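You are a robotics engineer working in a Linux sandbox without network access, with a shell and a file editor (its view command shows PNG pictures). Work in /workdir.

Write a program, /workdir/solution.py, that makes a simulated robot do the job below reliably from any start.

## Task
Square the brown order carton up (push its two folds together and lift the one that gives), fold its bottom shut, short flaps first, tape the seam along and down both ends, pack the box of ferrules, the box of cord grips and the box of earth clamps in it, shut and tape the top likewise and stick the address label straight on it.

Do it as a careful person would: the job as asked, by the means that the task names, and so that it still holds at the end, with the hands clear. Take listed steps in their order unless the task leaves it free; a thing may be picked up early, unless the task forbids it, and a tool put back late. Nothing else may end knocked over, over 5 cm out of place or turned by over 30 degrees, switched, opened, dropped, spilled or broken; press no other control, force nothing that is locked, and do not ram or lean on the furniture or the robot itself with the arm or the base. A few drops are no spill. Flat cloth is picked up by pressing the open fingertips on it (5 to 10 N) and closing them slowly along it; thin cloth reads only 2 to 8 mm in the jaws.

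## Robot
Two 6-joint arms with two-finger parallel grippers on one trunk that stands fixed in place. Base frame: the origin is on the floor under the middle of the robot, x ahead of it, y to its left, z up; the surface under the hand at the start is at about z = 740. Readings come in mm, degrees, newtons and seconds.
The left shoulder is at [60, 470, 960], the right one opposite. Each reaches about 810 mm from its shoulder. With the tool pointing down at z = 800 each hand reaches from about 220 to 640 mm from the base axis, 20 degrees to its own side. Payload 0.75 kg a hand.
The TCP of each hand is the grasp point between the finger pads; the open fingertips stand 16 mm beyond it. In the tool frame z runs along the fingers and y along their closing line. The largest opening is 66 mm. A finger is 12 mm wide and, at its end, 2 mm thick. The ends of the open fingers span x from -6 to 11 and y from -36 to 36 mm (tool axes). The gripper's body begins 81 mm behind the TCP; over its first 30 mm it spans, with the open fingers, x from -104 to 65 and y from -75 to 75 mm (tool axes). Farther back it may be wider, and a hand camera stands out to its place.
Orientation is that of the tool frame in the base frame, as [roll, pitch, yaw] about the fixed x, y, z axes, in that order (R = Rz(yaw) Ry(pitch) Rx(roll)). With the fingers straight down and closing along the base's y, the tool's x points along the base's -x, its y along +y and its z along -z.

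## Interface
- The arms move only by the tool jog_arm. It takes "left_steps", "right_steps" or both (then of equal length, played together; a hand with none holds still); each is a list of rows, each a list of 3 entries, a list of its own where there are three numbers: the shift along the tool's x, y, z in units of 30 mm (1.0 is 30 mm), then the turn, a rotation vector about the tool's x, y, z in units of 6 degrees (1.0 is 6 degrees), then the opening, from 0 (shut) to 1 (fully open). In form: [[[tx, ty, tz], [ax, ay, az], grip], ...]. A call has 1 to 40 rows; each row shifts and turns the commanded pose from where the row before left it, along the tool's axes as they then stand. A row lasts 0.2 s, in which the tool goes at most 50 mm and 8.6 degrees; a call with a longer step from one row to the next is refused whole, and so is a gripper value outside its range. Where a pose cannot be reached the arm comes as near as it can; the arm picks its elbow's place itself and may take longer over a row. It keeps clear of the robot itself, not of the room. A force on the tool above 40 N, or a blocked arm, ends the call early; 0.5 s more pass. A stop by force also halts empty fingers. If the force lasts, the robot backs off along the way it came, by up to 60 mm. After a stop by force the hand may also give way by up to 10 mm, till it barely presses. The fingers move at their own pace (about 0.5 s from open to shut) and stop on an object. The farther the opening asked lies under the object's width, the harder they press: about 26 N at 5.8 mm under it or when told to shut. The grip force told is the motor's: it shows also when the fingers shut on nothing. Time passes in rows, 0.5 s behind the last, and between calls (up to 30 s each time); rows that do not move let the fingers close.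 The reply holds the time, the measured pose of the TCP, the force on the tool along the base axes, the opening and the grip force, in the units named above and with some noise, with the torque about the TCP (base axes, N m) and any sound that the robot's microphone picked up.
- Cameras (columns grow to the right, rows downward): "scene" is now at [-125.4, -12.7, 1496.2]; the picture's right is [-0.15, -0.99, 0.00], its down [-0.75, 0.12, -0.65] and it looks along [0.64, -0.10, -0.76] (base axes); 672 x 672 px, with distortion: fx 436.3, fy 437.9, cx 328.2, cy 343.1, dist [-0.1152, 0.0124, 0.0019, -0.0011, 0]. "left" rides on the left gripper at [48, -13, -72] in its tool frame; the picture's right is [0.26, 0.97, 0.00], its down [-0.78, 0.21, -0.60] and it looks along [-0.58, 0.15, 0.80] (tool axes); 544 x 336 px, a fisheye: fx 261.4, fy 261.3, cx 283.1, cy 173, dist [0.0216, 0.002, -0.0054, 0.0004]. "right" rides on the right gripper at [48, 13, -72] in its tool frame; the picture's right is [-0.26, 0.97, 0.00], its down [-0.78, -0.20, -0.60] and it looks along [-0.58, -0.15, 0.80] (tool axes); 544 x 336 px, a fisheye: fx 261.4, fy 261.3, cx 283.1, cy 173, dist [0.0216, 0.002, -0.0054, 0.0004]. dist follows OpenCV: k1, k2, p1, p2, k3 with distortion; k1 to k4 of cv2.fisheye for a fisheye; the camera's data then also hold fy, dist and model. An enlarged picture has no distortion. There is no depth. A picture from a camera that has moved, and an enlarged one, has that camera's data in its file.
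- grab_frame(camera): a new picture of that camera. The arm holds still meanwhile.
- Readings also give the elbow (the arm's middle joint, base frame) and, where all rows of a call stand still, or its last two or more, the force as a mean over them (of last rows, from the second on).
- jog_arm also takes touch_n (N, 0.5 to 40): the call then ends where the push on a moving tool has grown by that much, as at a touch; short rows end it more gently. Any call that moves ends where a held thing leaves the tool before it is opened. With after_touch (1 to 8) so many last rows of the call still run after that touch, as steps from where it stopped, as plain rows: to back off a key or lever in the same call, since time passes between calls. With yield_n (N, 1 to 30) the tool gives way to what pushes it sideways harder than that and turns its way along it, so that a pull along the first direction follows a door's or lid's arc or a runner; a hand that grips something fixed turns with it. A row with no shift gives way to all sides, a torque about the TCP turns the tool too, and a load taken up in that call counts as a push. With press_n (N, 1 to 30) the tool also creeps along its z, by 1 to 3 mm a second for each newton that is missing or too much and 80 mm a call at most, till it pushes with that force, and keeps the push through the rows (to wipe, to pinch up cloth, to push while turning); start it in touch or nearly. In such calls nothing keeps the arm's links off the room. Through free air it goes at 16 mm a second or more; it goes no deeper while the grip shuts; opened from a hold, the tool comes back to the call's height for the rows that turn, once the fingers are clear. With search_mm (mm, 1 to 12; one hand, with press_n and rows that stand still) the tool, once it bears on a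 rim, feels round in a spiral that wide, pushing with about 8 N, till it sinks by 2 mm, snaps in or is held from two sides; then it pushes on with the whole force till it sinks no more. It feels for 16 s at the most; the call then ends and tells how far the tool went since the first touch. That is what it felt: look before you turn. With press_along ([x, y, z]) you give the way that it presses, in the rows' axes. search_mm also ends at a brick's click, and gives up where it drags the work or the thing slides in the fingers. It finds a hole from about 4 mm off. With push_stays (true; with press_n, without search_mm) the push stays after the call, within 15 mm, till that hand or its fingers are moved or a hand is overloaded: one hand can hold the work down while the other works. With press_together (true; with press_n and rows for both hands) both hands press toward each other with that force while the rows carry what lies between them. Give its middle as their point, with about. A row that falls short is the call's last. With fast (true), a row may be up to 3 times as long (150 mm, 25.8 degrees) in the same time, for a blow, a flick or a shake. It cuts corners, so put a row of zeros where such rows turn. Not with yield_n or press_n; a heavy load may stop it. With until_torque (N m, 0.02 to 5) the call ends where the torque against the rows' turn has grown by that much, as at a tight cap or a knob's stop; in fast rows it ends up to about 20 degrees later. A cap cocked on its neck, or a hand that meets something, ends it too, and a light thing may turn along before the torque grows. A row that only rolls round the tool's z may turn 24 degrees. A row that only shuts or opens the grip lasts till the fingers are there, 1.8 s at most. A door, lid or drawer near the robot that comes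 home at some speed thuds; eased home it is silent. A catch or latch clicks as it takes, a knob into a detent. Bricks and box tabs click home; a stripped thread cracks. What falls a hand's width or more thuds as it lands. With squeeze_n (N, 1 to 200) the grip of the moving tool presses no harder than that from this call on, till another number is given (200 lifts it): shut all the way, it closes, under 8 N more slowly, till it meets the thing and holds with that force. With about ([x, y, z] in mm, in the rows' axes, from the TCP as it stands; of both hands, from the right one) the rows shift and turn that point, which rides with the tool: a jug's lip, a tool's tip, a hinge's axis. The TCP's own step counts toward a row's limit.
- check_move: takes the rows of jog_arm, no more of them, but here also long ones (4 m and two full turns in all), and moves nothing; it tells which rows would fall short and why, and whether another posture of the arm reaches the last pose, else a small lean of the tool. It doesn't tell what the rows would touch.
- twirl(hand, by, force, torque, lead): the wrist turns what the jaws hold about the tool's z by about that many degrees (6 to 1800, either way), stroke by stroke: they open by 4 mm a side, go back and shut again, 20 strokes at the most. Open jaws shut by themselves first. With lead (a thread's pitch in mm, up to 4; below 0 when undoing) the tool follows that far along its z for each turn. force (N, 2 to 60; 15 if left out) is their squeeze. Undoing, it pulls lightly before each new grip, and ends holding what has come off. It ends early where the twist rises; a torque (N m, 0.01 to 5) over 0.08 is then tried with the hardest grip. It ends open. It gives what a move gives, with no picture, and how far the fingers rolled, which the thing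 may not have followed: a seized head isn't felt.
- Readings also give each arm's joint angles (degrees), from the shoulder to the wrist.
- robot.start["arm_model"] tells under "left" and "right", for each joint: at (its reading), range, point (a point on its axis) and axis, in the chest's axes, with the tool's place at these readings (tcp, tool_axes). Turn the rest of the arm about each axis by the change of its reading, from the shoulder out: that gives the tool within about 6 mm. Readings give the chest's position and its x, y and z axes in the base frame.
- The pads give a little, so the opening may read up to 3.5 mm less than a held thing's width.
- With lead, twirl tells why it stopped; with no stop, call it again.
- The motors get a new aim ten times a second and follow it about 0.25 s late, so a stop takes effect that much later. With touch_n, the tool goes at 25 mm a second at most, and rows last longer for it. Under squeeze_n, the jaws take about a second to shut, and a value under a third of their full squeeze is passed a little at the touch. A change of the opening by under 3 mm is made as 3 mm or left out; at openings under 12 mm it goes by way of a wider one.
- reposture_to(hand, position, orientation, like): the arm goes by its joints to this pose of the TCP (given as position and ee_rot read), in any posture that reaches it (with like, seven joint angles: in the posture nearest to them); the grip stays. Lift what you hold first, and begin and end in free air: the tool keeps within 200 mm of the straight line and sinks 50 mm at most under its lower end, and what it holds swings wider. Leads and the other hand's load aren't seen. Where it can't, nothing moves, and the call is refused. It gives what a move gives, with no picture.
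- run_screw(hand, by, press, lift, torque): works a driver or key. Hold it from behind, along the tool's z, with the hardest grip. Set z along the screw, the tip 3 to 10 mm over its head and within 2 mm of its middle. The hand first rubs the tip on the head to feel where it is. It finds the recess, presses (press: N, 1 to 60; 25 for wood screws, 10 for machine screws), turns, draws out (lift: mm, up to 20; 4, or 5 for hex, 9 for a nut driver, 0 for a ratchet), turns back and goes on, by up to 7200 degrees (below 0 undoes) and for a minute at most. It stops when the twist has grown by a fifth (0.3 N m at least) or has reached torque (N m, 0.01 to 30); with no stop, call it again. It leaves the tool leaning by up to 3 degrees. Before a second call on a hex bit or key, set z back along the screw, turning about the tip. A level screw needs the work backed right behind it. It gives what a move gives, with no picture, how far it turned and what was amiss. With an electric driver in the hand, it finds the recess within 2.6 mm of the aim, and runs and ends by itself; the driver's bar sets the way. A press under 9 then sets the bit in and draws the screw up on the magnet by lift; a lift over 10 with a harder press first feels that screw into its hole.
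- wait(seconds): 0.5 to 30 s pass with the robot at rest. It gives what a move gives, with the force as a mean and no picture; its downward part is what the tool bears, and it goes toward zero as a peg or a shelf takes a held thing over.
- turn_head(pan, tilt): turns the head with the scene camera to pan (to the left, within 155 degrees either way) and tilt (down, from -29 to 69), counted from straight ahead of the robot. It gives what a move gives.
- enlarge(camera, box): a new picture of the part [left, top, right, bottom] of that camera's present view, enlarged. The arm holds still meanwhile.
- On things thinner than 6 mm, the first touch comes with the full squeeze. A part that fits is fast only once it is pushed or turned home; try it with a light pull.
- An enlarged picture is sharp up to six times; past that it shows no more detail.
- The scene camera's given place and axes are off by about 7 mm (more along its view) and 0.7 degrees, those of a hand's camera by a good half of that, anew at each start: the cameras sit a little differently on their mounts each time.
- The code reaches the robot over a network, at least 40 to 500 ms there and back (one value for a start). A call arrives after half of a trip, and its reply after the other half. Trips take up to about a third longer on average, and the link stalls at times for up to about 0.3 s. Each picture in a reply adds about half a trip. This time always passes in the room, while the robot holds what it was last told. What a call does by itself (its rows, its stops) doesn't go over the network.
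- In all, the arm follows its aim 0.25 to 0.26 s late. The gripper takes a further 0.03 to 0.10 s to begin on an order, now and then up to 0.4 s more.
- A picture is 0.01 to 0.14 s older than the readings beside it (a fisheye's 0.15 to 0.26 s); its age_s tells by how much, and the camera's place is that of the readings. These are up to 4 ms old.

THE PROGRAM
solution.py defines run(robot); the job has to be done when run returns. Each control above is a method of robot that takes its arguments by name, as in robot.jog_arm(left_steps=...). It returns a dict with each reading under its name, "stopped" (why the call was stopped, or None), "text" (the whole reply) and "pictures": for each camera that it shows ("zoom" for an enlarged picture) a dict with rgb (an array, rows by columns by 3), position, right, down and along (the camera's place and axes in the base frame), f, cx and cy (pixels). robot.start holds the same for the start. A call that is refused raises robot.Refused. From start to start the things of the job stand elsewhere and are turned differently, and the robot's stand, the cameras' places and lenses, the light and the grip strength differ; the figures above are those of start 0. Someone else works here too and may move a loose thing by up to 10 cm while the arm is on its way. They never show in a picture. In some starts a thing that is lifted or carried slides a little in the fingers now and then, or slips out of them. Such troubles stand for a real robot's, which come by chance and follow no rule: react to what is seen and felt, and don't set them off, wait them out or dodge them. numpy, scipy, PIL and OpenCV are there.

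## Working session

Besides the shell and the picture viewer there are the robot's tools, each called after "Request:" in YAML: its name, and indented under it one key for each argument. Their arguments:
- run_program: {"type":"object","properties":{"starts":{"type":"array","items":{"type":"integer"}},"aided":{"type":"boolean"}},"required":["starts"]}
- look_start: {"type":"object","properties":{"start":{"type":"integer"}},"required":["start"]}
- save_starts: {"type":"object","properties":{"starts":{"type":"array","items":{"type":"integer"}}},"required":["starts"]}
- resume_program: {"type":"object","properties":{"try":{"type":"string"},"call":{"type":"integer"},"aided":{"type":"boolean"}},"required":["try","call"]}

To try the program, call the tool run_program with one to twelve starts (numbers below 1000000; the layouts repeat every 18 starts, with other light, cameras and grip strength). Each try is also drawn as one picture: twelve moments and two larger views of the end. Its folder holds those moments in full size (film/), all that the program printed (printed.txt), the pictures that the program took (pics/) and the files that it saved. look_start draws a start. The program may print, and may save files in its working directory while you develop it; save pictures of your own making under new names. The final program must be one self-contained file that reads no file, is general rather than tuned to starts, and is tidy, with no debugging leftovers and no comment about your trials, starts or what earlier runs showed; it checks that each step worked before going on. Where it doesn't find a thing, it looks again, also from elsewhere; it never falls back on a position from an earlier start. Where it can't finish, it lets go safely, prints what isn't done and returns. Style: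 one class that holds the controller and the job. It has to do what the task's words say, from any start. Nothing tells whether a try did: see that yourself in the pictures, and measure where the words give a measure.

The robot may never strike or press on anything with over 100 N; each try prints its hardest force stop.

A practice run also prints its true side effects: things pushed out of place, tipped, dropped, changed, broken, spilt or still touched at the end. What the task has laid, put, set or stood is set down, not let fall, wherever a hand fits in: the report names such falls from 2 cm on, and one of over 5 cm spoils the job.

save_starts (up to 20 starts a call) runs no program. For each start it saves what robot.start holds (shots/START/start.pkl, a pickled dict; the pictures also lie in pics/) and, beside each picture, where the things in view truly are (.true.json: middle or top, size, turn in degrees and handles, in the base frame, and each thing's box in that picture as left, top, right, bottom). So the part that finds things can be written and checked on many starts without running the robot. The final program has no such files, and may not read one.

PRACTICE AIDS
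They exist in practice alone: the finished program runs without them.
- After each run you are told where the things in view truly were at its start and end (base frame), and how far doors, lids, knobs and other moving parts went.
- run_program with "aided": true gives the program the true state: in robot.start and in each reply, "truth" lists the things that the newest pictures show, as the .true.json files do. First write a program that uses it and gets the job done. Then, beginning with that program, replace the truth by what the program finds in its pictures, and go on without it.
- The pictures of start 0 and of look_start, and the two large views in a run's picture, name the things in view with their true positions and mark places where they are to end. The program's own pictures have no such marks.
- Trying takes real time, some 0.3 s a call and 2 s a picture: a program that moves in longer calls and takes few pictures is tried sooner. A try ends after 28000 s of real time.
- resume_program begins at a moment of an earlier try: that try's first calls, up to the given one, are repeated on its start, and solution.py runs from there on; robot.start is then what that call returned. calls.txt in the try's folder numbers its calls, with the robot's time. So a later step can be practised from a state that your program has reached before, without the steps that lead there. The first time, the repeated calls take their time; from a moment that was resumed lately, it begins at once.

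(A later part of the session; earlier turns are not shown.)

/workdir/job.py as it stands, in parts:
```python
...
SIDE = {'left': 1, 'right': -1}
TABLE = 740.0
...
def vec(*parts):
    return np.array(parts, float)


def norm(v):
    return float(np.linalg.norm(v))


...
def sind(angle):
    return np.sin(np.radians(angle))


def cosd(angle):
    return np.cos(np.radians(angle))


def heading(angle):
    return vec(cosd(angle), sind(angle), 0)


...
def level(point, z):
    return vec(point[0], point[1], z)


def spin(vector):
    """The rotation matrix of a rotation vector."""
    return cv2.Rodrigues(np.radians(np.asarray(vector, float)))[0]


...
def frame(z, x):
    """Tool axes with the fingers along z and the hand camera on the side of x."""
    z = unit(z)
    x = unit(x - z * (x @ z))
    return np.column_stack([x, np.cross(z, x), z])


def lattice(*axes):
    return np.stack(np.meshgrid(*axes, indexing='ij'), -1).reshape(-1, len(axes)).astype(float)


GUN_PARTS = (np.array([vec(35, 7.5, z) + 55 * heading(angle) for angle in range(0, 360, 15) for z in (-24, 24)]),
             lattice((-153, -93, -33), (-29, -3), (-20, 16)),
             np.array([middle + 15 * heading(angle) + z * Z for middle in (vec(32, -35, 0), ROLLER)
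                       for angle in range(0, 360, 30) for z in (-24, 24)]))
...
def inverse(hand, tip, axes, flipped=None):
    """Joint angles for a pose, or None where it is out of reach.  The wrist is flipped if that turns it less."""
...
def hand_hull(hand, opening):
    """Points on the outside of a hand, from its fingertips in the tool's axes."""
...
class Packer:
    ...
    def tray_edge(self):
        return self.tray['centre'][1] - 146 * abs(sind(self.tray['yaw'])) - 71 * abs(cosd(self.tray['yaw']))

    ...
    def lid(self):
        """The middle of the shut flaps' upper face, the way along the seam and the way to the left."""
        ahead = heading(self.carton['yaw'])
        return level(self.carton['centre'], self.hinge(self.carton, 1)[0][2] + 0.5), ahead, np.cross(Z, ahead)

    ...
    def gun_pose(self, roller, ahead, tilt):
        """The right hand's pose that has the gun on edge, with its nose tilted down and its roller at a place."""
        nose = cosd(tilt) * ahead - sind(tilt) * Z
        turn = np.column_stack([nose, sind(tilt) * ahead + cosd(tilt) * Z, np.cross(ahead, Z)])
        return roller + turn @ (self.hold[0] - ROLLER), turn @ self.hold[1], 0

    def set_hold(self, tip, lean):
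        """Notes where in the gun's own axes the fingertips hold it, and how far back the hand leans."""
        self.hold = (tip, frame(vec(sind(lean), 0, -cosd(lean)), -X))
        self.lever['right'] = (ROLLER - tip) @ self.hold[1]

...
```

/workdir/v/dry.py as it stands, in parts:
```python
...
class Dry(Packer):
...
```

```bash
cd /workdir && cat src/f_square.py src/g_flaps.py
```

```text
    # ------------------------------------------------------------------ squaring the carton up

    def tray_edge(self):
        return self.tray['centre'][1] - 146 * abs(sind(self.tray['yaw'])) - 71 * abs(cosd(self.tray['yaw']))

    def taping_site(self):
        return vec(max(360, self.near + 92), min(-150, self.tray_edge() - 104), 0)

    def drag_blank(self):
        """Slides the flat carton to where both hands reach its folds."""
        site = vec(max(325, self.near + 105), self.tray_edge() - 228, 0)
        site[1] = np.clip(self.gun['centre'][1] + 300, site[1], site[1] + 12)
        for _ in range(3):
            if norm(self.carton['centre'] - site) < 14 and abs(self.carton['yaw']) < 5:
                return
            carton = self.approach(self.locate, lambda carton: {
                'right': (level(carton['centre'], 815), frame(-Z, -heading(carton['yaw'])), 66)})
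            start, axes = level(carton['centre'], 749), frame(-Z, -heading(carton['yaw']))
            push = 3.5 * unit(site - carton['centre']) - 10 * Z
            self.move(10, right=[(start + 12 * Z, axes), (start, axes, 66, -10 * Z)])
            self.move(10, 2, right=[(level(site, 749), frame(-Z, -X), 66, push)] * 2 + [(level(site, 830), None)])
            self.locate(centre=site, yaw=0)

    def fold_poses(self, carton):
        """Poses of the shut left fingers at the left fold and of the outer right finger at the right fold."""
        ahead = heading(carton['yaw'])
        right = np.cross(ahead, Z)
        fold = level(carton['centre'] - (100 + 70 * cosd(carton['angle'])) * right, TABLE)

        def stop(out, up, lean=20, slant=None):
            roll, twist = slant or reach
            lean = min(lean, 23 - roll / 5)
            axes = frame(spin(roll * right) @ (sind(lean) * right - cosd(lean) * Z), spin(-twist * Z) @ right)
            return fold - out * right + up * Z - 3 * axes[:, 0], axes, 0

        def fork(angle, out, up, lean=15):
            axes = frame(-sind(lean) * right - cosd(lean) * Z, -ahead)
            corner = fold + (200 + 140 * cosd(angle) + out) * right + (3.5 + 140 * sind(angle) + up) * Z
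            return corner + 33 * axes[:, 1], axes, 66

        def room(slant):
            joints = [inverse('left', *stop(out, up, 24, slant)[:2]) for out, up in ((-9, 0), (-9, 60), (12, -2), (2, -2))]
            if any(q is None or abs(q[5]) > 166 for q in joints):
                return -np.inf
            return min(self.gap(self.body('left', q, 0), ('carton', 'tray')) for q in joints)

        reach = max(itertools.product((0, 8, 16, 24, 30), (0, 8, 16, 24)), key=lambda slant: min(room(slant), 4))
        return fold, right, stop, fork

    def push_folds(self):
        """Pushes the folds together, lifts the right one, and bends the tube past square, since it springs back."""
        def plan(carton):
            _, _, stop, fork = self.fold_poses(carton)
            return {'left': stop(12, 60), 'right': fork(carton['angle'], 16, 55)}

        carton = self.approach(self.locate, plan)
        fold, right, stop, fork = self.fold_poses(carton)
        start = carton['angle']
        flat = start < 10
        self.move(12, left=stop(12, 8), right=fork(start, 16, 0))
        floor = -self.feel('left', stop(12, 0), -Z)
        rise = -self.feel('right', fork(start, 16, -8), -Z) if flat else 0
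        self.move(4, rest=2, left=stop(7, floor - 2), right=fork(start, 10, rise))
        self.settle('right', within=1.2)
        self.move(3, left=stop(2.5, floor - 2), right=fork(start, 0, rise))
        arc = [step for step in ((2, 9, 8, 20, 15), (12, 14, 13, 20, 15), (12, 20, 17, 20, 15), (20, 20, 17, 20, 15),
                                 (30, 16, 14, 20, 15), (45, 12, 10, 22, 15), (60, 9, 8, 24, 18), (76, 6, 6, 24, 14))
               if step[0] >= start]
        for angle, push, brace, left_lean, right_lean in arc:
            toward = unit((200 + 140 * cosd(angle)) * right + 140 * sind(angle) * Z)
            self.move(5, rest=2, left=(*stop(2.5, floor - 2, left_lean), brace * (toward - 0.35 * Z) - 2 * Z),
                      right=(*fork(angle, -2, rise, right_lean), -push * toward))
        self.move(5, left=[stop(5, floor - 2, 24), stop(17, floor + 2, 24)],
                  right=[(*fork(angle, -2, rise, 12), -3 * right - 10 * Z) for angle in (80, 86)])
        self.move(15, rest=0, left=[stop(28, 50, 24), stop(70, 170, 24)])
        self.park('left')
        self.move(6, right=[(*fork(angle, -2, rise, lean), -push * (0.2 * right + Z)) for angle, lean, push in
                            ((95, 10, 10), (110, 5, 6), (120, 2, 5), (130, 0, 4), (141, 0, 4))])
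        self.now = self.robot.wait(seconds=4)
        self.move(8, right=[fork(125, 0, 5, 0), fork(105, 8, 12, 0), fork(80, 15, 25, 0), fork(80, 25, 70, 0)])
        self.park()
        return level(fold, 0), right

    def square(self):
        if self.carton['angle'] < 10:
            self.drag_blank()
        if self.carton['angle'] < 78:
            fold, right = self.push_folds()
            self.locate(*[{'angle': angle, 'centre': fold + (100 + 70 * cosd(angle)) * right} for angle in (87, 65, 40, 2)])
        if self.carton['angle'] < 78:
            raise RuntimeError('the carton is not square')

    def stand(self):
        """Takes the lying tube by its upper bottom flap and stands it bottom up."""
        def held(carton, centre, tip_up, turn=0, bend=20, back=0):
            ahead = heading(carton['yaw'])
            left = np.cross(Z, ahead)
            body = spin(turn * Z) @ spin(tip_up * left)
            flap = body @ spin(bend * left)
            fingers = cosd(15) * ahead + sind(15) * left
            axes = flap @ frame(fingers, np.cross(-Z, fingers))
            hinge = centre + body @ (72 * sind(carton['angle']) * Z - 57.5 * ahead - 70 * cosd(carton['angle']) * left)
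            return hinge - 43 * flap @ ahead - back * axes[:, 2], axes

        def lying(carton):
            return level(carton['centre'], TABLE + 3.5 + 70 * sind(carton['angle']))

        if self.carton['lie'] == 'tube':
            carton = self.approach(self.locate, lambda carton: {'right': (*held(carton, lying(carton), 0, back=48), 66)})
            centre, site, turn = lying(carton), self.taping_site(), TAPING_YAW - 95 - carton['yaw']
            site[1] = min(site[1], self.tray_edge() - 124) - 14
            tip, axes = held(carton, centre, 0)
            self.move(10, right=[(tip - 8 * Z, axes), (tip - 8 * Z, axes, 25), (tip, axes, 10)])
            self.grip('right', 0)
            way = []
            for part in np.linspace(0.04, 1, 25):
                angle, turned = np.interp(part, (0, 0.55, 0.75), (0, 75, 90)), np.interp(part, (0.42, 0.95), (0, 1))
                height = 125.5 * sind(angle) + 73.5 * cosd(angle) + np.interp(part, (0, 0.4), (4, 24))
                way.append(held(carton, level(centre + turned ** 2 * (site - centre), TABLE + height), angle, turned * turn))
            down = level(site, TABLE + 124.5)
            self.move(18, 5, right=way)
            self.move(6, right=[held(carton, down, 90, turn), held(carton, down, 90, turn, bend=0)])
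            self.grip('right', 40)
            self.move(12, right=held(carton, down, 90, turn, bend=0, back=70))
            self.park()
            self.locate({'lie': 'legs', 'centre': site, 'yaw': TAPING_YAW, 'angle': carton['angle']}, {})
        if self.carton['lie'] != 'legs':
            raise RuntimeError('the carton does not stand')

    # ------------------------------------------------------------------ folding the flaps

    def hinge(self, carton, flap):
        """The middle of a flap's hinge, and the way into the carton from there."""
        inward = heading(carton['yaw'] - 90 * flap)
        height = {'legs': 179, 'upright': 110.5}[carton['lie']] + 4 * (flap % 2)
        return level(carton['centre'] - (70 if flap % 2 else 100) * inward, TABLE + height), inward

    def see_flap(self, flap, low, high):
        """How far a flap is folded, within the range that the last move on it leaves possible."""
        self.park('right')
        return self.locate(loose={flap: (low, high)})['flaps'][flap]

    def crease(self, flap):
        """Squeezes a short flap against the inside of its wall, so that it springs back no higher than level."""
        def pose(carton, inside, up, opening):
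            hinge, inward = self.hinge(carton, flap)
            left = np.cross(Z, heading(carton['yaw']))
            axes = spin(-6 * np.cross(Z, inward)) @ frame(-Z, -left)
            inner = axes[:, 1] * np.sign(axes[:, 1] @ inward)
            return hinge + 5 * left + inside * inward + up * Z - opening / 2 * inner, axes, opening

        carton = self.approach(self.locate, lambda carton: {'right': pose(carton, 90, 92, 66)}, self.carton)
        self.move(12, right=[pose(carton, 45, 60, 66), pose(carton, 45, -28, 66)])
        self.move(5, rest=3, right=[pose(carton, max(opening - 7, 14), -28, opening) for opening in (56, 48, 40, 32, 26, 13)])
        self.now = self.robot.wait(seconds=6 if carton['lie'] == 'upright' else 3)
        self.move(12, right=[pose(carton, 45, -28, 66), pose(carton, 45, 45, 66), pose(carton, 90, 92, 66)])
        self.carton['flaps'][flap] = 90

    def wedge(self, flap):
        """Wedges a short flap over with the slanted back of the shut fingers, and pushes it flat."""
        def pose(carton, inside, up, lean):
            hinge, inward = self.hinge(carton, flap)
            right = heading(carton['yaw'] - 90)
            return hinge - 5 * right + inside * inward + up * Z, spin(lean * np.cross(Z, inward)) @ frame(-Z, right), 0

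        def on_edge(carton, angle, up):
            lean, run = np.interp(angle, (7, 35), (18, 35)), np.interp(angle, (0, 60), (16, 36))
            return pose(carton, 70 * sind(angle) - run * cosd(67 - lean) - 5,
                        70 * cosd(angle) - run * sind(67 - lean) + 3 + up, lean)

        start = np.clip(self.carton['flaps'][flap], -10, 50)
        carton = self.approach(self.locate, lambda carton: {'right': on_edge(carton, start, 36)}, self.carton)
        angles = np.linspace(start, 60, 13)
        self.move(5, right=[on_edge(carton, angle, -8) for angle in angles[:5]])
        if norm(self.miss('right')) > 19:
            self.move(12, right=on_edge(carton, start, 36))
            raise RuntimeError('a short flap is jammed')
        self.move(5, right=[on_edge(carton, angle, -8) for angle in angles[5:]]
                  + [pose(carton, *point) for point in ((28, 6, 33), (32, -4, 18), (38, -16, 5))])
        self.move(12, right=[pose(carton, 34, 30, 5), pose(carton, 28, 85, 10)])
        self.carton['flaps'][flap] = 47

    def fold_short(self, flap):
        for _ in range(3):
            if self.carton['flaps'][flap] < 33:
                self.wedge(flap)
                self.see_flap(flap, -10, 65 if flap else 52)
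        if self.carton['flaps'][flap] < 33:
            raise RuntimeError('a short flap does not fold')
        for count in range(3):
            if self.carton['flaps'][flap] < 87 or count == 0:
                self.crease(flap)
                self.see_flap(flap, 45 if flap else 60, 100)
        if self.carton['flaps'][flap] < 78:
            raise RuntimeError('a short flap stands too high')

    def fold_long(self):
        """Folds both long flaps at once.  Of each open hand one finger pushes a flap, the other braces the wall below."""
        def poses(carton, fold, gap=0, push=0):
            both = {}
            for hand, flap, slant in (('left', 1, 16), ('right', 3, 0)):
                hinge, inward = self.hinge(carton, flap)
                along, face = sind(fold) * inward + cosd(fold) * Z, sind(fold) * Z - cosd(fold) * inward
                upper = 46 * along + 3.5 * face
                reach = (upper @ inward + 3.5) / 66
                across = reach * inward + np.sqrt(1 - reach ** 2) * Z
                seam = np.cross(inward, Z)
                fingers = spin(slant * across) @ np.cross(across, seam)
                both[hand] = (hinge + upper - 2 * Z - 33 * across - gap * inward,
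                              frame(fingers, SIDE[hand] * np.cross(fingers, across)), 66, -push * face)
            return both

        def sweep(speed, *points):
            self.move(speed, rest=2, **{hand: [poses(carton, *point)[hand] for point in points] for hand in SIDE})

        carton = self.approach(self.locate, lambda carton: {
            hand: (*pose[:3], False) for hand, pose in poses(carton, 10, 45).items()}, self.carton)
        sweep(8, (10, 18))
        self.settle(*SIDE)
        for folds in ((10, 20, 30), (40, 50, 60), (70, 80, 90)):
            sweep(4, *[(fold, 0, min(fold / 3, 8.5)) for fold in folds])
            if max(norm(self.miss(hand)) for hand in SIDE) > 24:
                break
        else:
            self.now = self.robot.wait(seconds=3)
        sweep(10, (folds[0] - 10, 12), (25, 50))
        self.park()

    def lid(self):
        """The middle of the shut flaps' upper face, the way along the seam and the way to the left."""
        ahead = heading(self.carton['yaw'])
        return level(self.carton['centre'], self.hinge(self.carton, 1)[0][2] + 0.5), ahead, np.cross(Z, ahead)

    def hold_flaps(self, along, aside, force):
        """Lays the shut left fingers on the long flaps, and so shuts them and holds the carton down."""
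        top, ahead, left = self.lid()
        spot = top + along * ahead + aside * left
        over = spot + min(0, aside) * 1.7 * left
        for angle in (104, 108, 112, 117, 123):
            axes = frame(-sind(66) * heading(self.carton['yaw'] + angle) - cosd(66) * Z, Z)
            q = inverse('left', over + 72 * Z, axes)
            if q is not None and q[2] > 22:
                break
        self.travel(left=(over + 72 * Z, axes, 0))
        self.move(6, left=[(over + 50 * Z, axes), ((over + spot) / 2 + 22 * Z, axes, 0, -3 * Z)])
        self.move(6, rest=2, left=(spot + 5 * Z, axes, 0, -force * Z))

    def release_flaps(self):
        self.move(15, rest=0, left=(self.target('left')[0] + 65 * Z, None))
        self.park('left')

    def fold_flaps(self):
        """Folds the short flaps in for good, and the long ones as far as they will stay."""
        if min(self.locate()['flaps'][1::2]) < 20:
            for flap in (0, 2):
                self.fold_short(flap)
        self.fold_long()
        if min(self.locate(loose={1: (-5, 65), 3: (-5, 65)}, flaps=[90, 47, 90, 47])['flaps'][1::2]) < 33:
            raise RuntimeError('a long flap stands too high')
```

```bash
cd /workdir && cat v/fillstat.py v/replay.py v/ed.py && cat v/dry.py | head -120 && cat v/dryall.sh
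```

```text
import sys; sys.path.insert(0,'/workdir/v')
from replay import *
import replay
from multiprocessing import Pool
def one(run):
    out=[]; cache={}
    L=open(f'/workdir/runs/{run}/log.txt').read().split('\n')
    if not any('done: call' in l for l in L): return out
    try: p=state(run,0)
    except KeyError: return out
    first=int(re.search(r'done: call (\d+)',' '.join(L)).group(1))
    for l in L:
        m=re.search(r'#(\d+) (\w+) \[(.*?)\] yaw (\S+) ang (\S+) \[(.*?)\] q(\S+) f(\S+) \| (err \[(.*?)\] (\S+))?',l)
        if not m or not m.group(9) or int(m.group(1))<first-1: continue
        if float(m.group(7))>.3: continue
        e=np.array(m.group(10).split(),float); n=np.linalg.norm(e); y=float(m.group(11))
        ok=(n<12 or abs(n-143)<12) and (abs((y+90)%180-90)<4 or y!=y)
        k=dict(lie=m.group(2),centre=vec(*map(float,m.group(3).split()),0),yaw=float(m.group(4)),angle=float(m.group(5)),flaps=[float(x) for x in m.group(6).split()])
        v=view(run,int(m.group(1)),p); card,clear=p.card_map(v['rgb']); fine=p.edge_field(v['rgb'],1,card,clear)
        F=carton_faces(k); seen,most=p.agreement(v,fine,*outline(F,v['position']))
        shape=p.silhouette(v,F); ring=cv2.dilate(shape,np.ones((31,31)))>cv2.dilate(shape,np.ones((5,5)))
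        table=p.silhouette(v,np.array([[vec(p.near+10,-700,740),500*X,1100*Y]]))>0
        h,s,val=p.hsv(v['rgb'],1.5)
        mean=lambda m: card[m].sum()/(clear[m].sum()+1)
        f0=(mean(shape>0)-mean(ring))/2; f1=(mean((shape>0)&(s>.33))-mean(ring&table))/2
        out.append((ok,run[2:],m.group(1),k['lie'],round(k['angle']),round(float(seen[0]/most[0]),2),round(float(f0),2),round(float(f1),2)))
    return out
if __name__=='__main__':
    runs=[d[5:] for p in sys.argv[1:] for d in glob.glob(f'runs/{p}_start*')]
    R=sum(Pool(4).map(one,runs),[]); pickle.dump(R,open('/workdir/v/fill.pkl','wb'))
    q=lambda r: r[5]*np.clip((r[7]-.3)/.45,0,1)
    for ok in (True,False):
        S=sorted([r for r in R if r[0]==ok],key=q,reverse=not ok); print(ok,len(S))
        for r in S[:16]: print('  ',r[1:],round(q(r),2))
import sys,re,glob,json,pickle,numpy as np,cv2
sys.path.insert(0,'/workdir')
import job
from job import *
def state(run,call):
    """latest checkpoint of a run at or before a call (or the first one)"""
    ts=[(int(a),float(b)) for a,b in re.findall(r'done: call (\d+) t=(\d+)',open(f'/workdir/runs/{run}/log.txt').read())]
    c,t=([x for x in ts if x[0]<=call] or ts[:1])[-1]
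    for f in glob.glob('/workdir/ck/*.pkl'):
        if abs(float(f[12:].split('_')[0])-t)<0.6:
            d=pickle.load(open(f,'rb'))
            g=re.search(r'label \[(.*?)\]',open(f'/workdir/runs/{run}/log.txt').read())
            if d['calls']==c and (not g or norm(d['label']['centre'][:2]-np.array(g.group(1).split(),float))<3): break
    else: raise KeyError
    p=Packer.__new__(Packer); p.__dict__.update(d); return p
def view(run,call,p):
    calls=[l.split() for l in open(f'/workdir/runs/{run}/calls.txt') if l[0].isdigit()]
    en=[int(c[0]) for c in calls if c[3]=='enlarge']; z=sorted(glob.glob(f'/workdir/runs/{run}/pics/*_zoom.png'),key=lambda f:int(f.split('/')[-1].split('_')[0]))
    k=max(i for i,c in enumerate(en) if c<=call); assert len(z)==len(en),(len(z),len(en))
    j=json.load(open(z[k][:-3]+'json')); pic={a:(np.array(b) if isinstance(b,list) else b) for a,b in j.items()}
    pic['rgb']=cv2.imread(z[k])[...,::-1]
    v=p.camera(pic,p.scene_error); v['rgb']=(v['rgb']*p.tint).astype(np.float32); return v
def logged(run,call):
    for l in open(f'/workdir/runs/{run}/log.txt'):
        m=re.search(r'#(\d+) (\w+) \[(.*?)\] yaw (\S+) ang (\S+) \[(.*?)\] q(\S+) f(\S+)',l)
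        if m and int(m.group(1))==call:
            yield dict(lie=m.group(2),centre=vec(*map(float,m.group(3).split()),0),yaw=float(m.group(4)),angle=float(m.group(5)),flaps=[float(x) for x in m.group(6).split()])
if __name__=='__main__':
    ims=[]
    for run,call in (('097_start22',133),('097_start30',447),('097_start8',687),('097_start28',335)):
        p=state(run,call); v=view(run,call,p); card,clear=p.card_map(v['rgb']); print(p.card_hue,p.near)
        a=np.clip(v['rgb'][...,::-1],0,255).astype(np.uint8); b=cv2.cvtColor(np.uint8(127+127*card),cv2.COLOR_GRAY2BGR)
        for k in logged(run,call):
            for u in project(v,outline(carton_faces(k),v['position'])[0]): cv2.circle(b,tuple(int(x) for x in np.round(u)),1,(0,0,255),-1)
            break
        ims.append(np.vstack([cv2.resize(x,(420,420)) for x in (a,b)]))
    cv2.imwrite('/workdir/v/m.png',np.hstack(ims))
def sub(p,*pairs):
    p='/workdir/'+p; s=open(p).read()
    for a,b in pairs:
        assert a in s,(p,a)
        s=s.replace(a,b)
    open(p,'w').write(s)
def cut(p,a,b,new):
    p='/workdir/'+p; s=open(p).read(); i=s.index(a); j=s.index(b,i+1) if b else len(s)
    open(p,'w').write(s[:i]+new+s[j:])
import sys; sys.path.insert(0,'/workdir')
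from job import *
import pickle, traceback, copy, time
np.set_printoptions(precision=0,suppress=True,linewidth=200)
LAY=pickle.load(open('/workdir/v/layouts.pkl','rb'))
LAY[4]['near']=300; LAY[15]['carton'].update(centre=vec(510,-223,0),yaw=-10)
import os; V=os.environ.get('V')
class R:
    class Refused(Exception): pass
    start={h+'_joint angles':np.insert(PARK,2,0) for h in SIDE}
    def wait(s,seconds): return s.start
class Dry(Packer):
    def __init__(s,n):
        super().__init__(R()); L=copy.deepcopy(LAY[n]); s.L=L; s.adrift=set()
        for k in('gun','tray','label','near','far','carton'): setattr(s,k,L[k])
        del s.obstacles['unknown']; s.obstacles.update(L['obstacles'])
        if not any('leaflet' in k for k in s.obstacles) or n==17:
            s.far=max(s.carton['centre'][0]+190,600)
            for back in (0,30,60,90): s.obstacles[f'leaflet {back}']=(vec(s.far+back+60,s.tray['centre'][1]-200,800+2.3*back),0,60,212)
        s.mark_obstacles(); s.note_carton(s.carton); s.overview={'position':vec(-125,-12,1496)}; s.rows=0; s.low={}; s.w={}
        if len(L['boxes'])<3: L['boxes']={k:dict(centre=level(s.tray['centre']+e*92*heading(s.tray['yaw']),744+BOXES[k][2]),yaw=s.tray['yaw']+90) for k,e in zip(BOXES,(-1,0,1))}
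        for k in BOXES: s.note_box(k,L['boxes'][k])
    def joints(s,h): return s.goal[h][0] if hasattr(s,'goal') else PARK
    def width(s,h): return s.w.get(h,22)
    def play(s,paths,**o):
        s.rows+=max(map(len,paths.values()))+3
        for h,p in paths.items():
            last=s.goal[h][0]
            for q,w,f in p:
                tip,ax,J,_=arm_chain(h,q); P=np.vstack([hand_hull(h,round(w)),s.carried[h]])@ax.T+tip
                for name,(top,yaw,a,b) in s.obstacles.items():
                    if name=='carton' or name==getattr(s,'taking',0): continue
                    l=(P-top)@spin(Z*yaw); g=np.c_[abs(l[:,:2])-(a,b),l[:,2]]; d=(np.linalg.norm(np.maximum(g,0),axis=1)+np.minimum(g.max(1),0)).min()
                    if d<6 and not(name=='tray' and (d>3 or s.holding[h])):
                        k=h[0]+':'+name[:4]; s.low[k]=min(s.low.get(k,99),round(d))
                        if V and d<1: i=(np.linalg.norm(np.maximum(g,0),axis=1)+np.minimum(g.max(1),0)).argmin(); print('        hit',k,round(d),(P[i]-tip)@ax,P[i])
                if abs(q-last).max()>26: s.low[h[0]+':jump']=max(s.low.get(h[0]+':jump',0),round(abs(q-last).max()))
                if q[2]<20: s.low[h[0]+':q3']=round(min(s.low.get(h[0]+':q3',99),q[2]))
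                last=q
            s.goal[h]=p[-1]
            if V: print('   ',traceback.extract_stack()[-3].name,traceback.extract_stack()[-3].lineno,h[0],len(p),forward(h,last)[0],last)
        return True
    def settle(s,*h,**k): pass
    def anchor(s,h): pass
    def feel(s,h,p,w): s.move(**{h:p}); return 0
    def look(s,*a): pass
    def locate(s,*states,loose=None,reach=0,swing=0,**e): return s.note_carton({**s.carton,**e,**(states[0] if states else {})})
    def see_gun(s): s.w['right']=22; return s.gun
    def see_label(s):
        if norm(s.goal['left'][0]-PARK)>1:
            e=s.overview['position']; P=s.body('left',*s.goal['left'][:2]); P=on_height(e,P-e,815); L=(P-s.label['centre'])@spin(Z*s.label['yaw'])
            s.low['hide']=round(np.max(abs(L[:,:2])-(50,32),axis=1).min())
        return s.label
    def take_label(s,spot): r=super().take_label(spot); s.low['turn']=r; s.low['tilt']=round(np.degrees(np.arcsin(-s.holding['left'][2][2,2]))); s.got=1; return r
    def see_over_lid(s,up): return hasattr(s,'got') and dict(centre=s.lid()[0]+33*s.lid()[2],yaw=s.carton['yaw'])
    def see_hold(s):
        s.show_gun()
    def see_tape(s,r): s.n=getattr(s,'n',0)+1; return s.n%3!=1
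    def see_flap(s,f,a,b): s.park('right'); s.note_carton(s.carton); return s.carton['flaps'][f]
    def see_box(s,n): s.w={h:BOXES[n][1] for h in SIDE}; return s.note_box(n,s.boxes.get(n) or s.L['boxes'][n])
    def put_in(s,h,n): s.low['by']=h[0]; super().put_in(h,n)
    def turning_site(s): t=time.time(); r=super().turning_site(); s.low['site']=(*[int(x) for x in r[0][:2]],r[1],round(time.time()-t,1)); return r
    def take_box(s,h,n,*a): s.taking=n; super().take_box(h,n,*a)
    def hand_over(s,n): t=time.time(); super().hand_over(n); s.low['over']=(*[int(x) for x in s.boxes[n]['centre']],round(s.boxes[n]['yaw']),round(time.time()-t,1))
if __name__=='__main__':
  for n in map(int,sys.argv[1:]) if sys.argv[1:] else range(18):
    d=Dry(n); out=[]; t=time.time()
    for i,(name,f) in enumerate(d.steps()[1:]):
        d.low={}; V=os.environ.get('V')==str(i+1)
        try: f()
        except RuntimeError as e:
            tb=[x for x in traceback.extract_tb(e.__traceback__) if x.name not in('move','travel','route','<module>','approach','roll','park')]
            out.append(f'[{i+1} FAIL {tb[-1].name}:{tb[-1].lineno} {e}]')
            if i+1<4: break
            for h in SIDE: d.goal[h]=(PARK,66,np.zeros(3)); d.empty(h)
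            d.mark_obstacles()
            if i+1 in(4,12): d.carton['flaps']=[90]*4
            if i+1 in(5,13): d.carton['yaw']=-10
            if i+1==7: d.carton.update(lie='upright',flaps=[0]*4,centre=vec(385,d.tray_edge()-192,0))
        skip={**dict.fromkeys((4,6,12,14),('r:roll','r:hand')),15:('l:feed',)}.get(i+1,())
        low={k:v for k,v in d.low.items() if not any(x in k for x in skip)}
        if low: out.append(f'{i+1}:'+','.join(f'{k}={v}' for k,v in low.items()))
    print(n,f'{d.rows*.2:.0f}s/{time.time()-t:.0f}',' '.join(out),flush=True)
cd /workdir; ./build.sh; cd v; (python3 dry.py 0 1 2 3 4 5 6 7 8 > d1.txt 2>&1 & python3 dry.py 9 10 11 12 13 14 15 16 17 > d2.txt 2>&1; wait); cat d1.txt d2.txt | sed 's/hand cannot reach/!/g; s/the //g' | cut -c1-330
```

```bash
cd /workdir && sed -n 1,145p src/c_calib.py
```

```text
    # ------------------------------------------------------------------ pictures and calibration

    def camera(self, picture, error=np.zeros(6)):
        axes = np.column_stack([picture['right'], picture['down'], picture['along']])
        return dict(picture, position=picture['position'] + error[:3], axes=spin(error[3:]) @ axes)

    def look(self, centre, radius):
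        """An enlarged picture round a point, with true camera place and even colours."""
        pixel = project(self.overview, centre)
        half = radius * self.overview['f'] / norm(centre - self.overview['position'])
        size = self.overview['rgb'].shape[1::-1]
        box = np.clip(np.r_[pixel - half, pixel + half], 0, [*size, *size])
        reply = self.robot.enlarge(camera='scene', box=[int(edge) for edge in box])
        view = self.camera(reply['pictures']['zoom'], self.scene_error)
        view['rgb'] = (view['rgb'] * self.tint).astype(np.float32)
        return view

    def plan_view(self, views, points):
        """The colours at points, blended from the views that show them."""
        total, weights = np.zeros(points.shape), np.zeros(points.shape[:-1])
        for view in views:
            pixels = project(view, points)
            inside = np.minimum(pixels, np.subtract(view['rgb'].shape[1::-1], 1) - pixels).min(-1)
            weight = np.clip(inside, 0, 200) ** 2 * ((points - view['position']) @ view['axes'][:, 2] > 20)
            total += sample(view['rgb'], pixels) * weight[..., None]
            weights += weight
        return (total / np.maximum(weights, 1e-9)[..., None]).astype(np.float32)

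    def table_grid(self, z=TABLE, step=1):
        xs, ys = np.arange(190, 780, step), np.arange(-720, 520, step)
        return lattice(xs, ys, (z,)).reshape(len(xs), len(ys), 3)

    def woody(self, image):
        hue, saturation, value = self.hsv(image, 1)
        return (hue > 16) & (hue < 68) & (saturation > 0.14) & (saturation < 0.69) & (value > 75)

    def grain(self, image):
        grey = np.log(image.mean(2) + 10)
        band = cv2.GaussianBlur(grey, (0, 0), 1.2) - cv2.GaussianBlur(grey, (0, 0), 6)
        return band / np.sqrt(cv2.GaussianBlur(band * band, (0, 0), 8) + 1e-5)

    def match_grain(self, view, surface, reference, usable, reach, half=20):
        """Pairs of places where a hand camera and the scene camera show the same patch of the table."""
        image = self.plan_view([view], surface)
        whole = cv2.erode(self.woody(image).astype(np.uint8), np.ones((2 * half + 7,) * 2, np.uint8), borderValue=0)
        grain, pairs = self.grain(image), []
        for i, j in np.argwhere(whole[::16, ::16]) * 16:
            top, left = max(0, i - half - reach), max(0, j - half - reach)
            fit = cv2.matchTemplate(reference[top:i + half + reach + 1, left:j + half + reach + 1],
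                                    grain[i - half:i + half + 1, j - half:j + half + 1], cv2.TM_CCOEFF_NORMED)
            _, peak, _, (u, v) = cv2.minMaxLoc(fit)
            found = (top + v + half, left + u + half)
            if peak > 0.45 and 0 < u < fit.shape[1] - 1 and 0 < v < fit.shape[0] - 1 and usable[found]:
                fine = [(a - b) / (2 * (a + b - 2 * peak) - 1e-9) for a, b in (fit[[v - 1, v + 1], u], fit[v, [u - 1, u + 1]])]
                pairs.append((surface[i, j], surface[found] + vec(*fine, 0)))
        return np.array(pairs).reshape(-1, 2, 3)

    def register(self, picture, surface, reference, usable):
        """Rays of a hand camera and the places on the table that they truly meet, or None."""
        error = np.zeros(6)
        for reach, scale in ((48, 6), (16, 2), (5, 0.6)):
            view = self.camera(picture, error)
            pairs = self.match_grain(view, surface, reference, usable, reach)
            if len(pairs) < 12:
                return None
            rays, places = (pairs[:, 0] - view['position']) @ view['axes'], pairs[:, 1]

            def misses(trial):
                moved = self.camera(picture, trial)
                hits = on_height(moved['position'], rays @ moved['axes'].T, places[:, 2])
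                return np.r_[(hits - places)[:, :2].ravel(), scale * trial / (15, 15, 15, 4, 4, 4)]

            for width in (3 * scale, scale):
                error = least_squares(misses, error, loss='cauchy', f_scale=width).x
        good = np.flatnonzero(np.linalg.norm(misses(error)[:-6].reshape(-1, 2), axis=1) < 1)
        if len(good) < max(30, 0.4 * len(pairs)):
            return None
        good = good[np.linspace(0, len(good) - 1, 30).astype(int)]
        return rays[good], places[good]

    def fingertip_rays(self, pictures):
        """Rays to the outer corners of both open fingertips, which all pictures of a hand share."""
        grey = np.percentile([picture['rgb'].mean(2) for picture in pictures], 70, axis=0)
        dark = (grey < 0.55 * np.median(grey[40:100, 200:340])).astype(np.uint8)
        dark[:70] = dark[:, :120] = dark[:, -120:] = 0
        _, labels, stats, _ = cv2.connectedComponentsWithStats(cv2.morphologyEx(dark, cv2.MORPH_OPEN, np.ones((2, 2))))
        fingers = sorted(np.argsort(-stats[1:, 4])[:2] + 1, key=lambda label: stats[label, 0])
        corners = []
        for label, inward in zip(fingers, (1, -1)):
            pixels = np.argwhere(labels == label)[:, ::-1]
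            corners.append(pixels[np.argmin(pixels @ (-0.5 * inward, 1))])
        return fisheye_rays(pictures[0], np.array(corners)) if len(corners) == 2 else None

    def calibrate(self, views, flat):
        """Finds the joints' offsets and the cameras' errors from the wood grain that all cameras see."""
        surface = self.table_grid()
        across, along, _ = np.moveaxis((surface - flat['centre']) @ spin(Z * flat['yaw']), -1, 0)
        card = (abs(along) < 172) & (abs(across) < 127)
        surface[card, 2] = np.interp(along[card], (-170, 30, 170), (749, 753, 747))
        image = self.plan_view(views, surface)
        reference = self.grain(image)
        usable = cv2.erode(self.woody(image).astype(np.uint8), np.ones((31, 31), np.uint8))
        sights, mounts, corners = [], {}, {}
        for hand in SIDE:
            pictures = []
            for posture in SURVEY_POSTURES:
                self.travel(**{hand: (vec(*posture), 66)})
                self.grip(hand, 66, rows=1)
                picture = self.robot.grab_frame(camera=hand)['pictures'][hand]
                pictures.append(picture)
                read = self.joints(hand) - self.offset[hand]
                tip, axes = forward(hand, read)
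                mounts[hand] = (axes.T @ (picture['position'] - tip), axes.T @ self.camera(picture)['axes'])
                found = self.register(picture, surface, reference, usable)
                if found:
                    sights.append((hand, read, mounts[hand], *found))
            self.park(hand)
            corners[hand] = self.fingertip_rays(pictures)
        if any(sum(sight[0] == hand for sight in sights) < 4 for hand in SIDE):
            return False
        eye = views[0]['position']

        def misses(values):
            scene, arms = values[:6], dict(zip(SIDE, values[6:].reshape(2, 12)))
            out = [values / np.r_[5, 5, 5, 0.6, 0.6, 0.6, np.tile([3] * 6 + [4] * 3 + [0.4] * 3, 2)]]
            for hand, read, (place, turn), rays, places in sights:
                tip, axes = forward(hand, read + arms[hand][:6])
                hits = on_height(tip + axes @ (place + arms[hand][6:9]),
                                 rays @ (axes @ spin(arms[hand][9:]) @ turn).T, places[:, 2])
                true = on_height(eye + scene[:3], (places - eye) @ spin(scene[3:]).T, places[:, 2])
                out.append((hits - true)[:, :2].ravel() / 1.5)
            for hand, (place, turn) in mounts.items():
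                if corners[hand] is not None:
                    hits = on_height(place + arms[hand][6:9], corners[hand] @ (spin(arms[hand][9:]) @ turn).T, 0)
                    out.append((hits[:, :2] - [(5.4, -33.9), (5.4, 33.1)]).ravel() / 0.5)
            return np.concatenate(out)

        fit = least_squares(misses, np.zeros(30), loss='soft_l1')
        if np.median(abs(fit.fun)) > 1:
            return False
        self.scene_error = self.scene_error + fit.x[:6]
        for hand, arm in zip(SIDE, fit.x[6:].reshape(2, 12)):
            self.offset[hand] = arm[:6]
        return True
```

```bash
cd /workdir && ls runs/097_start28 | head -20 | tr '\n' ' '; echo; ./lg 097_start28 "taping the other end of its bottom done" 34 170; ./lg 094_start33 "taping the other end of its bottom done" 16 170; grep -n "^3[12][0-9]\|^33[0-9]" runs/097_start28/calls.txt | cut -c1-110 | tail -22
```

```text
calls.txt film film.png fit0010.jpg fit0011.jpg fit0065.jpg fit0067.jpg fit0069.jpg fit0073.jpg fit0074.jpg fit0076.jpg fit0099.jpg fit0101.jpg fit0103.jpg fit0113.jpg fit0115.jpg fit0117.jpg fit0123.jpg fit0125.jpg fit0131.jpg 
== taping the other end of its bottom done: call 318 t=748
 #319 legs [ 360.9 -150.4] yaw -10.9 ang 88 [90 90 90 90] q0.43 f0.81 | err [ 25. 140.] -0.9 th 88.0 bB90 fB90 lB95 rB95
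 #323 legs [ 360.5 -150.4] yaw -10.9 ang 88 [90 90 90 90] q0.41 f0.80 | err [ 24.6 140. ] -0.9 th 88.0 bB90 fB90 lB95 rB95
 #335 side [ 401.9 -214.9] yaw -4.2 ang 92 [0 0 0 0] q0.04 f0.52 | err [-30.1 154.1] nan th 87.9 fB90
 #335 legs [ 385.4 -190.9] yaw 4.6 ang 90 [90 90 90 90] q0.01 f0.38 | err [-41.5 178. ] 6.6 th 87.9 fB90
 #336 side [ 450.1 -222.5] yaw -2.8 ang 88 [0 0 0 0] q0.27 f0.74 | err [ 18.1 146.5] nan th 87.9 fB90
 #336 legs [ 428.6 -225.4] yaw -2.1 ang 92 [90 90 90 90] q0.33 f0.75 | err [ 1.7 143.5] -0.1 th 87.9 fB90
FAILED #336 the carton is not upright [('turn_over', 1493)]
 #336 L [ 301.1 468.2 1053.1] err [ 0. -1.8 -2.3] [-0.2 0.1 0. ] w 65.9 0.0 q [ 0 -22 110 0 92 0]
 #336 R [ 302.4 -471.2 1055.7] err [ 1.3 -1.2 0.3] [-0.3 0. -0.1] w 65.5 0.0 q [ 0 -22 110 0 92 0]
 #337 legs [ 434. -227.2] yaw -1.6 ang 91 [90 90 90 90] q0.29 f0.68 | err [ 7.1 141.6] 0.4 th 87.9 fB90
 #341 legs [ 431.6 -226.5] yaw -1.9 ang 94 [90 90 90 90] q0.32 f0.72 | err [ 4.7 142.4] 0.1 th 87.9 bB90 fB90 lB91
 #355 side [ 366.5 -227.9] yaw -0.2 ang 88 [0 0 0 0] q0.32 f0.83 | err [ 67.5 142.1] nan z844 tilt 92 th 87.9 bB90 fB90 lB91 rB92
 #359 side [ 366.5 -227.9] yaw -0.6 ang 88 [0 0 0 0] q0.31 f0.82 | err [ 67.5 142.1] nan z844 tilt 92 th 87.9 bB90 fB90 lB91 rB92
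 #371 upright [ 330.1 -227.5] yaw 2.9 ang 88 [0 0 0 0] q0.33 f0.84 | err [ -8.2 142.3] -0.1 th 87.9 bB90 fB90 lB91 rB92
== turning it over done: call 372 t=886
 #373 upright [ 330.1 -227.5] yaw 2.9 ang 88 [0 0 0 0] q0.33 f0.84 | err [ -8.2 142.3] -0.1 th 87.9 bB90 fB90 lB91 rB92
 #374 ferrules q0.93 [359. 41.4] (array([ 0. , -0.6]), 0)
 #375 ferrules q0.93 [359. 41.9] (array([ 0. , -0.1]), 0)
 #376 take_box:1563 R [358.2 27.6 828.3] m[-1.4 2.8 0.2] w66 F[-5 -6 2]
 #377 ferrules q0.66 [359. 41.4] (array([ 0. , -0.6]), 0)
 #378 take_box:1563 R [360.8 24.1 826.1] m[ 1.1 -0.7 -1.9] w66 F[ 6 8 -4]
 #379 take_box:1563 R [361. 24.4 829.5] m[ 1.4 -0.4 1.5] w66 F[ 6 7 -4]
 #380 take_box:1563 R [359.6 23.8 826.8] m[-0.1 -1. -1.3] w66 F[-2 -2 2]
 #381 take_box:1565 R [357.9 47.5 791.3] m[-0.8 -1.4 -0.2] w66 F[-4 -7 3]
 #382 take_box:1567 R [358.5 61.8 770.9] m[ 0.2 -1.7 0.9] w66 F[-5 -7 3]
 #383 take_box:1568 R [359.5 62.7 771.4] m[ 1.3 -0.7 1.4] w49 F[-4 -6 3]
 #384 take_box:1577 R [357.8 61.3 838.6] m[-0.5 -2.1 -1.4] w48 F[ 2 4 -5]
 #385 put_in:1588 R [ 297.5 -208.7 984.5] m[-1.1 -1.6 -0.5] w48 F[ 6 3 -1]
 #386 put_in:1589 R [ 298.9 -207.9 984.8] m[ 0.2 -0.9 -0.2] w48 F[-4 -3 -4]
 #387 put_in:1595 R [ 295.2 -188.9 951.9] m[-3.2 15.2 26.9] w49 F[-10 -2 33]
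 #388 put_in:1597 R [ 300.2 -207.2 982.8] m[ 1.6 -0.1 -2.2] w49 F[ 0 1 -5]
FAILED #388 the box of ferrules does not go in [('pack', 1616), ('put_in', 1598)]
 #388 L [ 299.4 467.7 1056.5] err [-1.7 -2.3 1.1] [-0. 0.1 0.1] w 65.9 0.1 q [ 1 -22 110 0 92 1]
== taping the other end of its bottom done: call 365 t=909
 #366 legs [ 344.8 -168.1] yaw -9.6 ang 89 [90 90 90 90] q0.20 f0.54 | err [ 17.3 140.1] -0.6 th 89.4 bB91 fB90 fT8 lB93 rB94
 #370 legs [ 344.4 -168.1] yaw -9.6 ang 90 [90 90 90 90] q0.16 f0.49 | err [ 16.9 140.1] -0.6 th 89.4 bB91 fB90 fT8 lB93 rB94
 #371 legs [ 346.2 -168.1] yaw -9.6 ang 89 [90 90 90 90] q0.22 f0.55 | err [ 18.8 140.1] -0.6 th 89.4 bB91 fB90 fT8 lB93 rB94
 #384 side [ 369.5 -216.8] yaw -0.5 ang 91 [0 0 0 0] q0.17 f0.47 | err [ -6.5 141.2] nan z843 tilt 89 th 89.4 bB90 fB90 fT8 lB91 rB91
 #384 legs [ 323.6 -201.5] yaw -9.7 ang 88 [90 90 90 90] q0.00 f0.32 | err [19.6 83.8] 80.3 z843 tilt 89 th 89.4 bB90 fB90 fT8 lB91 rB91
 #385 side [ 370.5 -216.1] yaw -1.1 ang 91 [0 0 0 0] q0.18 f0.49 | err [ -5.5 141.9] nan z843 tilt 89 th 89.4 bB90 fB90 fT8 lB91 rB91
 #385 legs [ 363.2 -225.3] yaw -1.2 ang 86 [90 90 90 90] q0.06 f0.49 | err [59.2 59.9] 88.8 z843 tilt 89 th 89.4 bB90 fB90 fT8 lB91 rB91
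 #389 side [ 369.9 -216.8] yaw -0.4 ang 91 [0 0 0 0] q0.17 f0.47 | err [ -6.1 141.2] nan z843 tilt 89 th 89.4 bB90 fB90 fT8 lB91
 #390 side [ 369.8 -216.5] yaw -0.7 ang 91 [0 0 0 0] q0.17 f0.46 | err [ -6.2 141.5] nan z843 tilt 89 th 89.4 bB90 fB90 fT8 lB91
 #404 upright [ 331.4 -218.7] yaw 1.5 ang 91 [0 0 0 0] q0.25 f0.58 | err [ -9.4 141.3] -0.5 th 89.4 fB90 fT8 lB90 rB90
 #404 side [ 349.5 -212.8] yaw -1.4 ang 87 [0 0 0 0] q0.07 f0.57 | err [ 10.5 147.2] nan th 89.4 fB90 fT8 lB90 rB90
== turning it over done: call 405 t=1013
 #406 upright [ 331.4 -218.7] yaw 1.5 ang 91 [0 0 0 0] q0.25 f0.58 | err [ -9.4 141.3] -0.5 th 89.4 fB90 fT8 lB90 rB90
 #407 ferrules q0.72 [360.8 32.2] (array([-3.2, -1.8]), -1)
 #408 ferrules q0.73 [360.8 32.2] (array([-3.2, -1.8]), -1)
318:318 748.1 s wait
319:319 748.3 s enlarge
320:320 751.9 s reposture_to
321:321 752.9 s reposture_to
322:322 759.5 s jog_arm
323:323 759.7 s enlarge
324:324 761.4 s jog_arm
325:325 762.9 s jog_arm
326:326 764.1 s jog_arm
327:327 765.8 s jog_arm
328:328 774.6 s jog_arm
329:329 776.7 s jog_arm
330:330 778.2 s jog_arm
331:331 780.2 s jog_arm
332:332 781.2 s reposture_to
333:333 782.2 s reposture_to
334:334 791.1 s jog_arm
335:335 791.3 s enlarge
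336:336 793.0 s enlarge
337:337 797.0 s enlarge
338:338 800.4 s reposture_to
339:339 801.4 s reposture_to
```

```bash
cd /workdir/v && cat > t1.py <<'E'
from dry import *
d=Dry(13); d.carton.update(lie='upright',flaps=[0]*4,angle=90)
def ok(c,yaw,ax,h):
    for gap,up in ((30,10),(-6,0),(30,60)):
        for hand,side in SIDE.items():
            axle=heading(ax+94); lean=5
            tip=level(c,TABLE+h+up)+side*(73.5+gap)*heading(yaw+90)
            q=inverse(hand,tip,spin(5*axle)@frame(-side*cosd(lean)*axle-sind(lean)*Z,-Z),True)
            if q is None or q[2]<15: return hand[0]
    return ''
for c in ((320,-230),(380,-230),(440,-230),(320,-150),(380,-150),(440,-150),(380,-280),(380,-90),(380,-30)):
    o=[]
    for yaw in (-40,-25,-10,10,25,40):
        r=[ax for ax in range(-45,46,5) if not ok(vec(*c,0),yaw,ax,105)]
        o.append(f'{yaw}:{(r[0],r[-1]) if r else ok(vec(*c,0),yaw,0,105)}')
    print(c,*o)
print('hold')
for lie in ('legs','upright'):
  for x in (345,360,392):
    o=[]
    for tilts,angles in (((66,),(104,108,112,117,123)),((66,72),(104,108,112,117,123,130)),((66,72,78),(104,108,112,117,123,130))):
      for y in range(-150,-300,-2):
        d.carton.update(lie=lie,centre=vec(x,y,0),yaw=-10); top,ahead,left=d.lid(); spot=top+40*ahead-11*left; over=spot-11*1.7*left
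        if not any(all((q:=inverse('left',p,frame(-sind(t)*heading(-10+a)-cosd(t)*Z,Z))) is not None and q[2]>15 for p in(over+72*Z,over+50*Z,spot)) for t in tilts for a in angles): break
      o.append(y)
    print(lie,x,o)
E
python3 t1.py
```

```text
(320, -230) -40:(-15, 30) -25:(-20, 25) -10:(-25, 20) 10:(-30, 15) 25:(-30, 15) 40:(-30, 15)
(380, -230) -40:(0, 25) -25:(-5, 20) -10:(-10, 15) 10:(-15, 10) 25:(-20, 10) 40:(-20, 10)
(440, -230) -40:l -25:(10, 10) -10:(5, 10) 10:(0, 5) 25:(-5, 5) 40:(-5, 5)
(320, -150) -40:(-25, 40) -25:(-30, 35) -10:(-35, 30) 10:(-45, 25) 25:(-45, 25) 40:(-45, 25)
(380, -150) -40:(-20, 35) -25:(-25, 30) -10:(-30, 25) 10:(-30, 20) 25:(-35, 20) 40:(-35, 20)
(440, -150) -40:(-5, 25) -25:(-10, 20) -10:(-15, 20) 10:(-20, 15) 25:(-20, 15) 40:(-25, 15)
(380, -280) -40:l -25:l -10:(5, 5) 10:(0, 5) 25:(-5, 5) 40:(0, 5)
(380, -90) -40:(-30, 40) -25:(-35, 35) -10:(-35, 30) 10:(-40, 25) 25:(-45, 25) 40:(-45, 25)
(380, -30) -40:(-35, 45) -25:(-40, 40) -10:(-45, 35) 10:(-45, 30) 25:(-45, 30) 40:(-45, 30)
hold
legs 345 [-214, -228, -238]
legs 360 [-208, -222, -232]
legs 392 [-194, -208, -218]
upright 345 [-224, -230, -230]
upright 360 [-216, -224, -224]
upright 392 [-202, -208, -208]
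```

```bash
cd /workdir/v && cat > t1.py <<'E'
from dry import *
d=Dry(13); d.carton.update(lie='upright',flaps=[0]*4,angle=90); print(d.near,d.tray_edge())
d.set_hold(vec(-38,-17,-11),41)
G=np.vstack([GUN_PARTS[0],GUN_PARTS[2],lattice(np.linspace(32,141,8),(-50,-35,-20),(-24,24))]); d.carried['right']=(G-d.hold[0])@d.hold[1]
for lie in ('legs','upright'):
  for t in (66,72,78):
    o=[]
    for a in (104,108,112,117,123):
      for y in range(-130,-300,-1):
        d.carton.update(lie=lie,centre=vec(360,y,0),yaw=-10); top,ahead,left=d.lid(); spot=top+40*ahead-11*left; over=spot-11*1.7*left
        ax=frame(-sind(t)*heading(-10+a)-cosd(t)*Z,Z)
        if not all((q:=inverse('left',p,ax)) is not None and q[2]>15 for p in(over+72*Z,over+50*Z,spot)): break
      H=np.vstack([hand_hull('left',0),lattice((-18,2,22),np.linspace(-75,75,31),(-88,-101,-114))])@ax.T+spot+3*Z; g=99
      for s in range(-50,-125,-6):
        tip,R,_=d.gun_pose(top+s*ahead+15*Z,ahead,23); g=min(g,cdist(H,d.carried['right']@R.T+tip).min())
      L=(H-top)@np.c_[ahead,left,Z]; m=(abs(L[:,1])<78)&(abs(L[:,0])<104)&(np.linalg.norm(H-spot,axis=1)>50)
      o.append(f'{a}: y{y} gun{g:.0f} lid{L[m,2].min():.0f} |')
    print(lie,t,*o)
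E
python3 t1.py; grep -l "taping one end of its bottom done" ../runs/*_start13/log.txt ../runs/*_start31/log.txt
```

```text
228.0 -96.53723769594718
legs 66 104: y-189 gun19 lid6 | 108: y-196 gun13 lid6 | 112: y-202 gun9 lid6 | 117: y-207 gun3 lid6 | 123: y-197 gun2 lid6 |
legs 72 104: y-202 gun22 lid-0 | 108: y-209 gun15 lid-0 | 112: y-215 gun8 lid-0 | 117: y-220 gun3 lid-0 | 123: y-216 gun1 lid-0 |
legs 78 104: y-212 gun26 lid-7 | 108: y-219 gun19 lid-7 | 112: y-225 gun13 lid-7 | 117: y-230 gun4 lid-7 | 123: y-231 gun1 lid-7 |
upright 66 104: y-198 gun19 lid6 | 108: y-205 gun13 lid6 | 112: y-211 gun9 lid6 | 117: y-216 gun3 lid6 | 123: y-212 gun2 lid6 |
upright 72 104: y-204 gun22 lid-0 | 108: y-211 gun15 lid-0 | 112: y-217 gun8 lid-0 | 117: y-221 gun3 lid-0 | 123: y-224 gun1 lid-0 |
upright 78 104: y-201 gun26 lid-7 | 108: y-209 gun19 lid-7 | 112: y-215 gun13 lid-7 | 117: y-221 gun4 lid-7 | 123: y-224 gun1 lid-7 |
```

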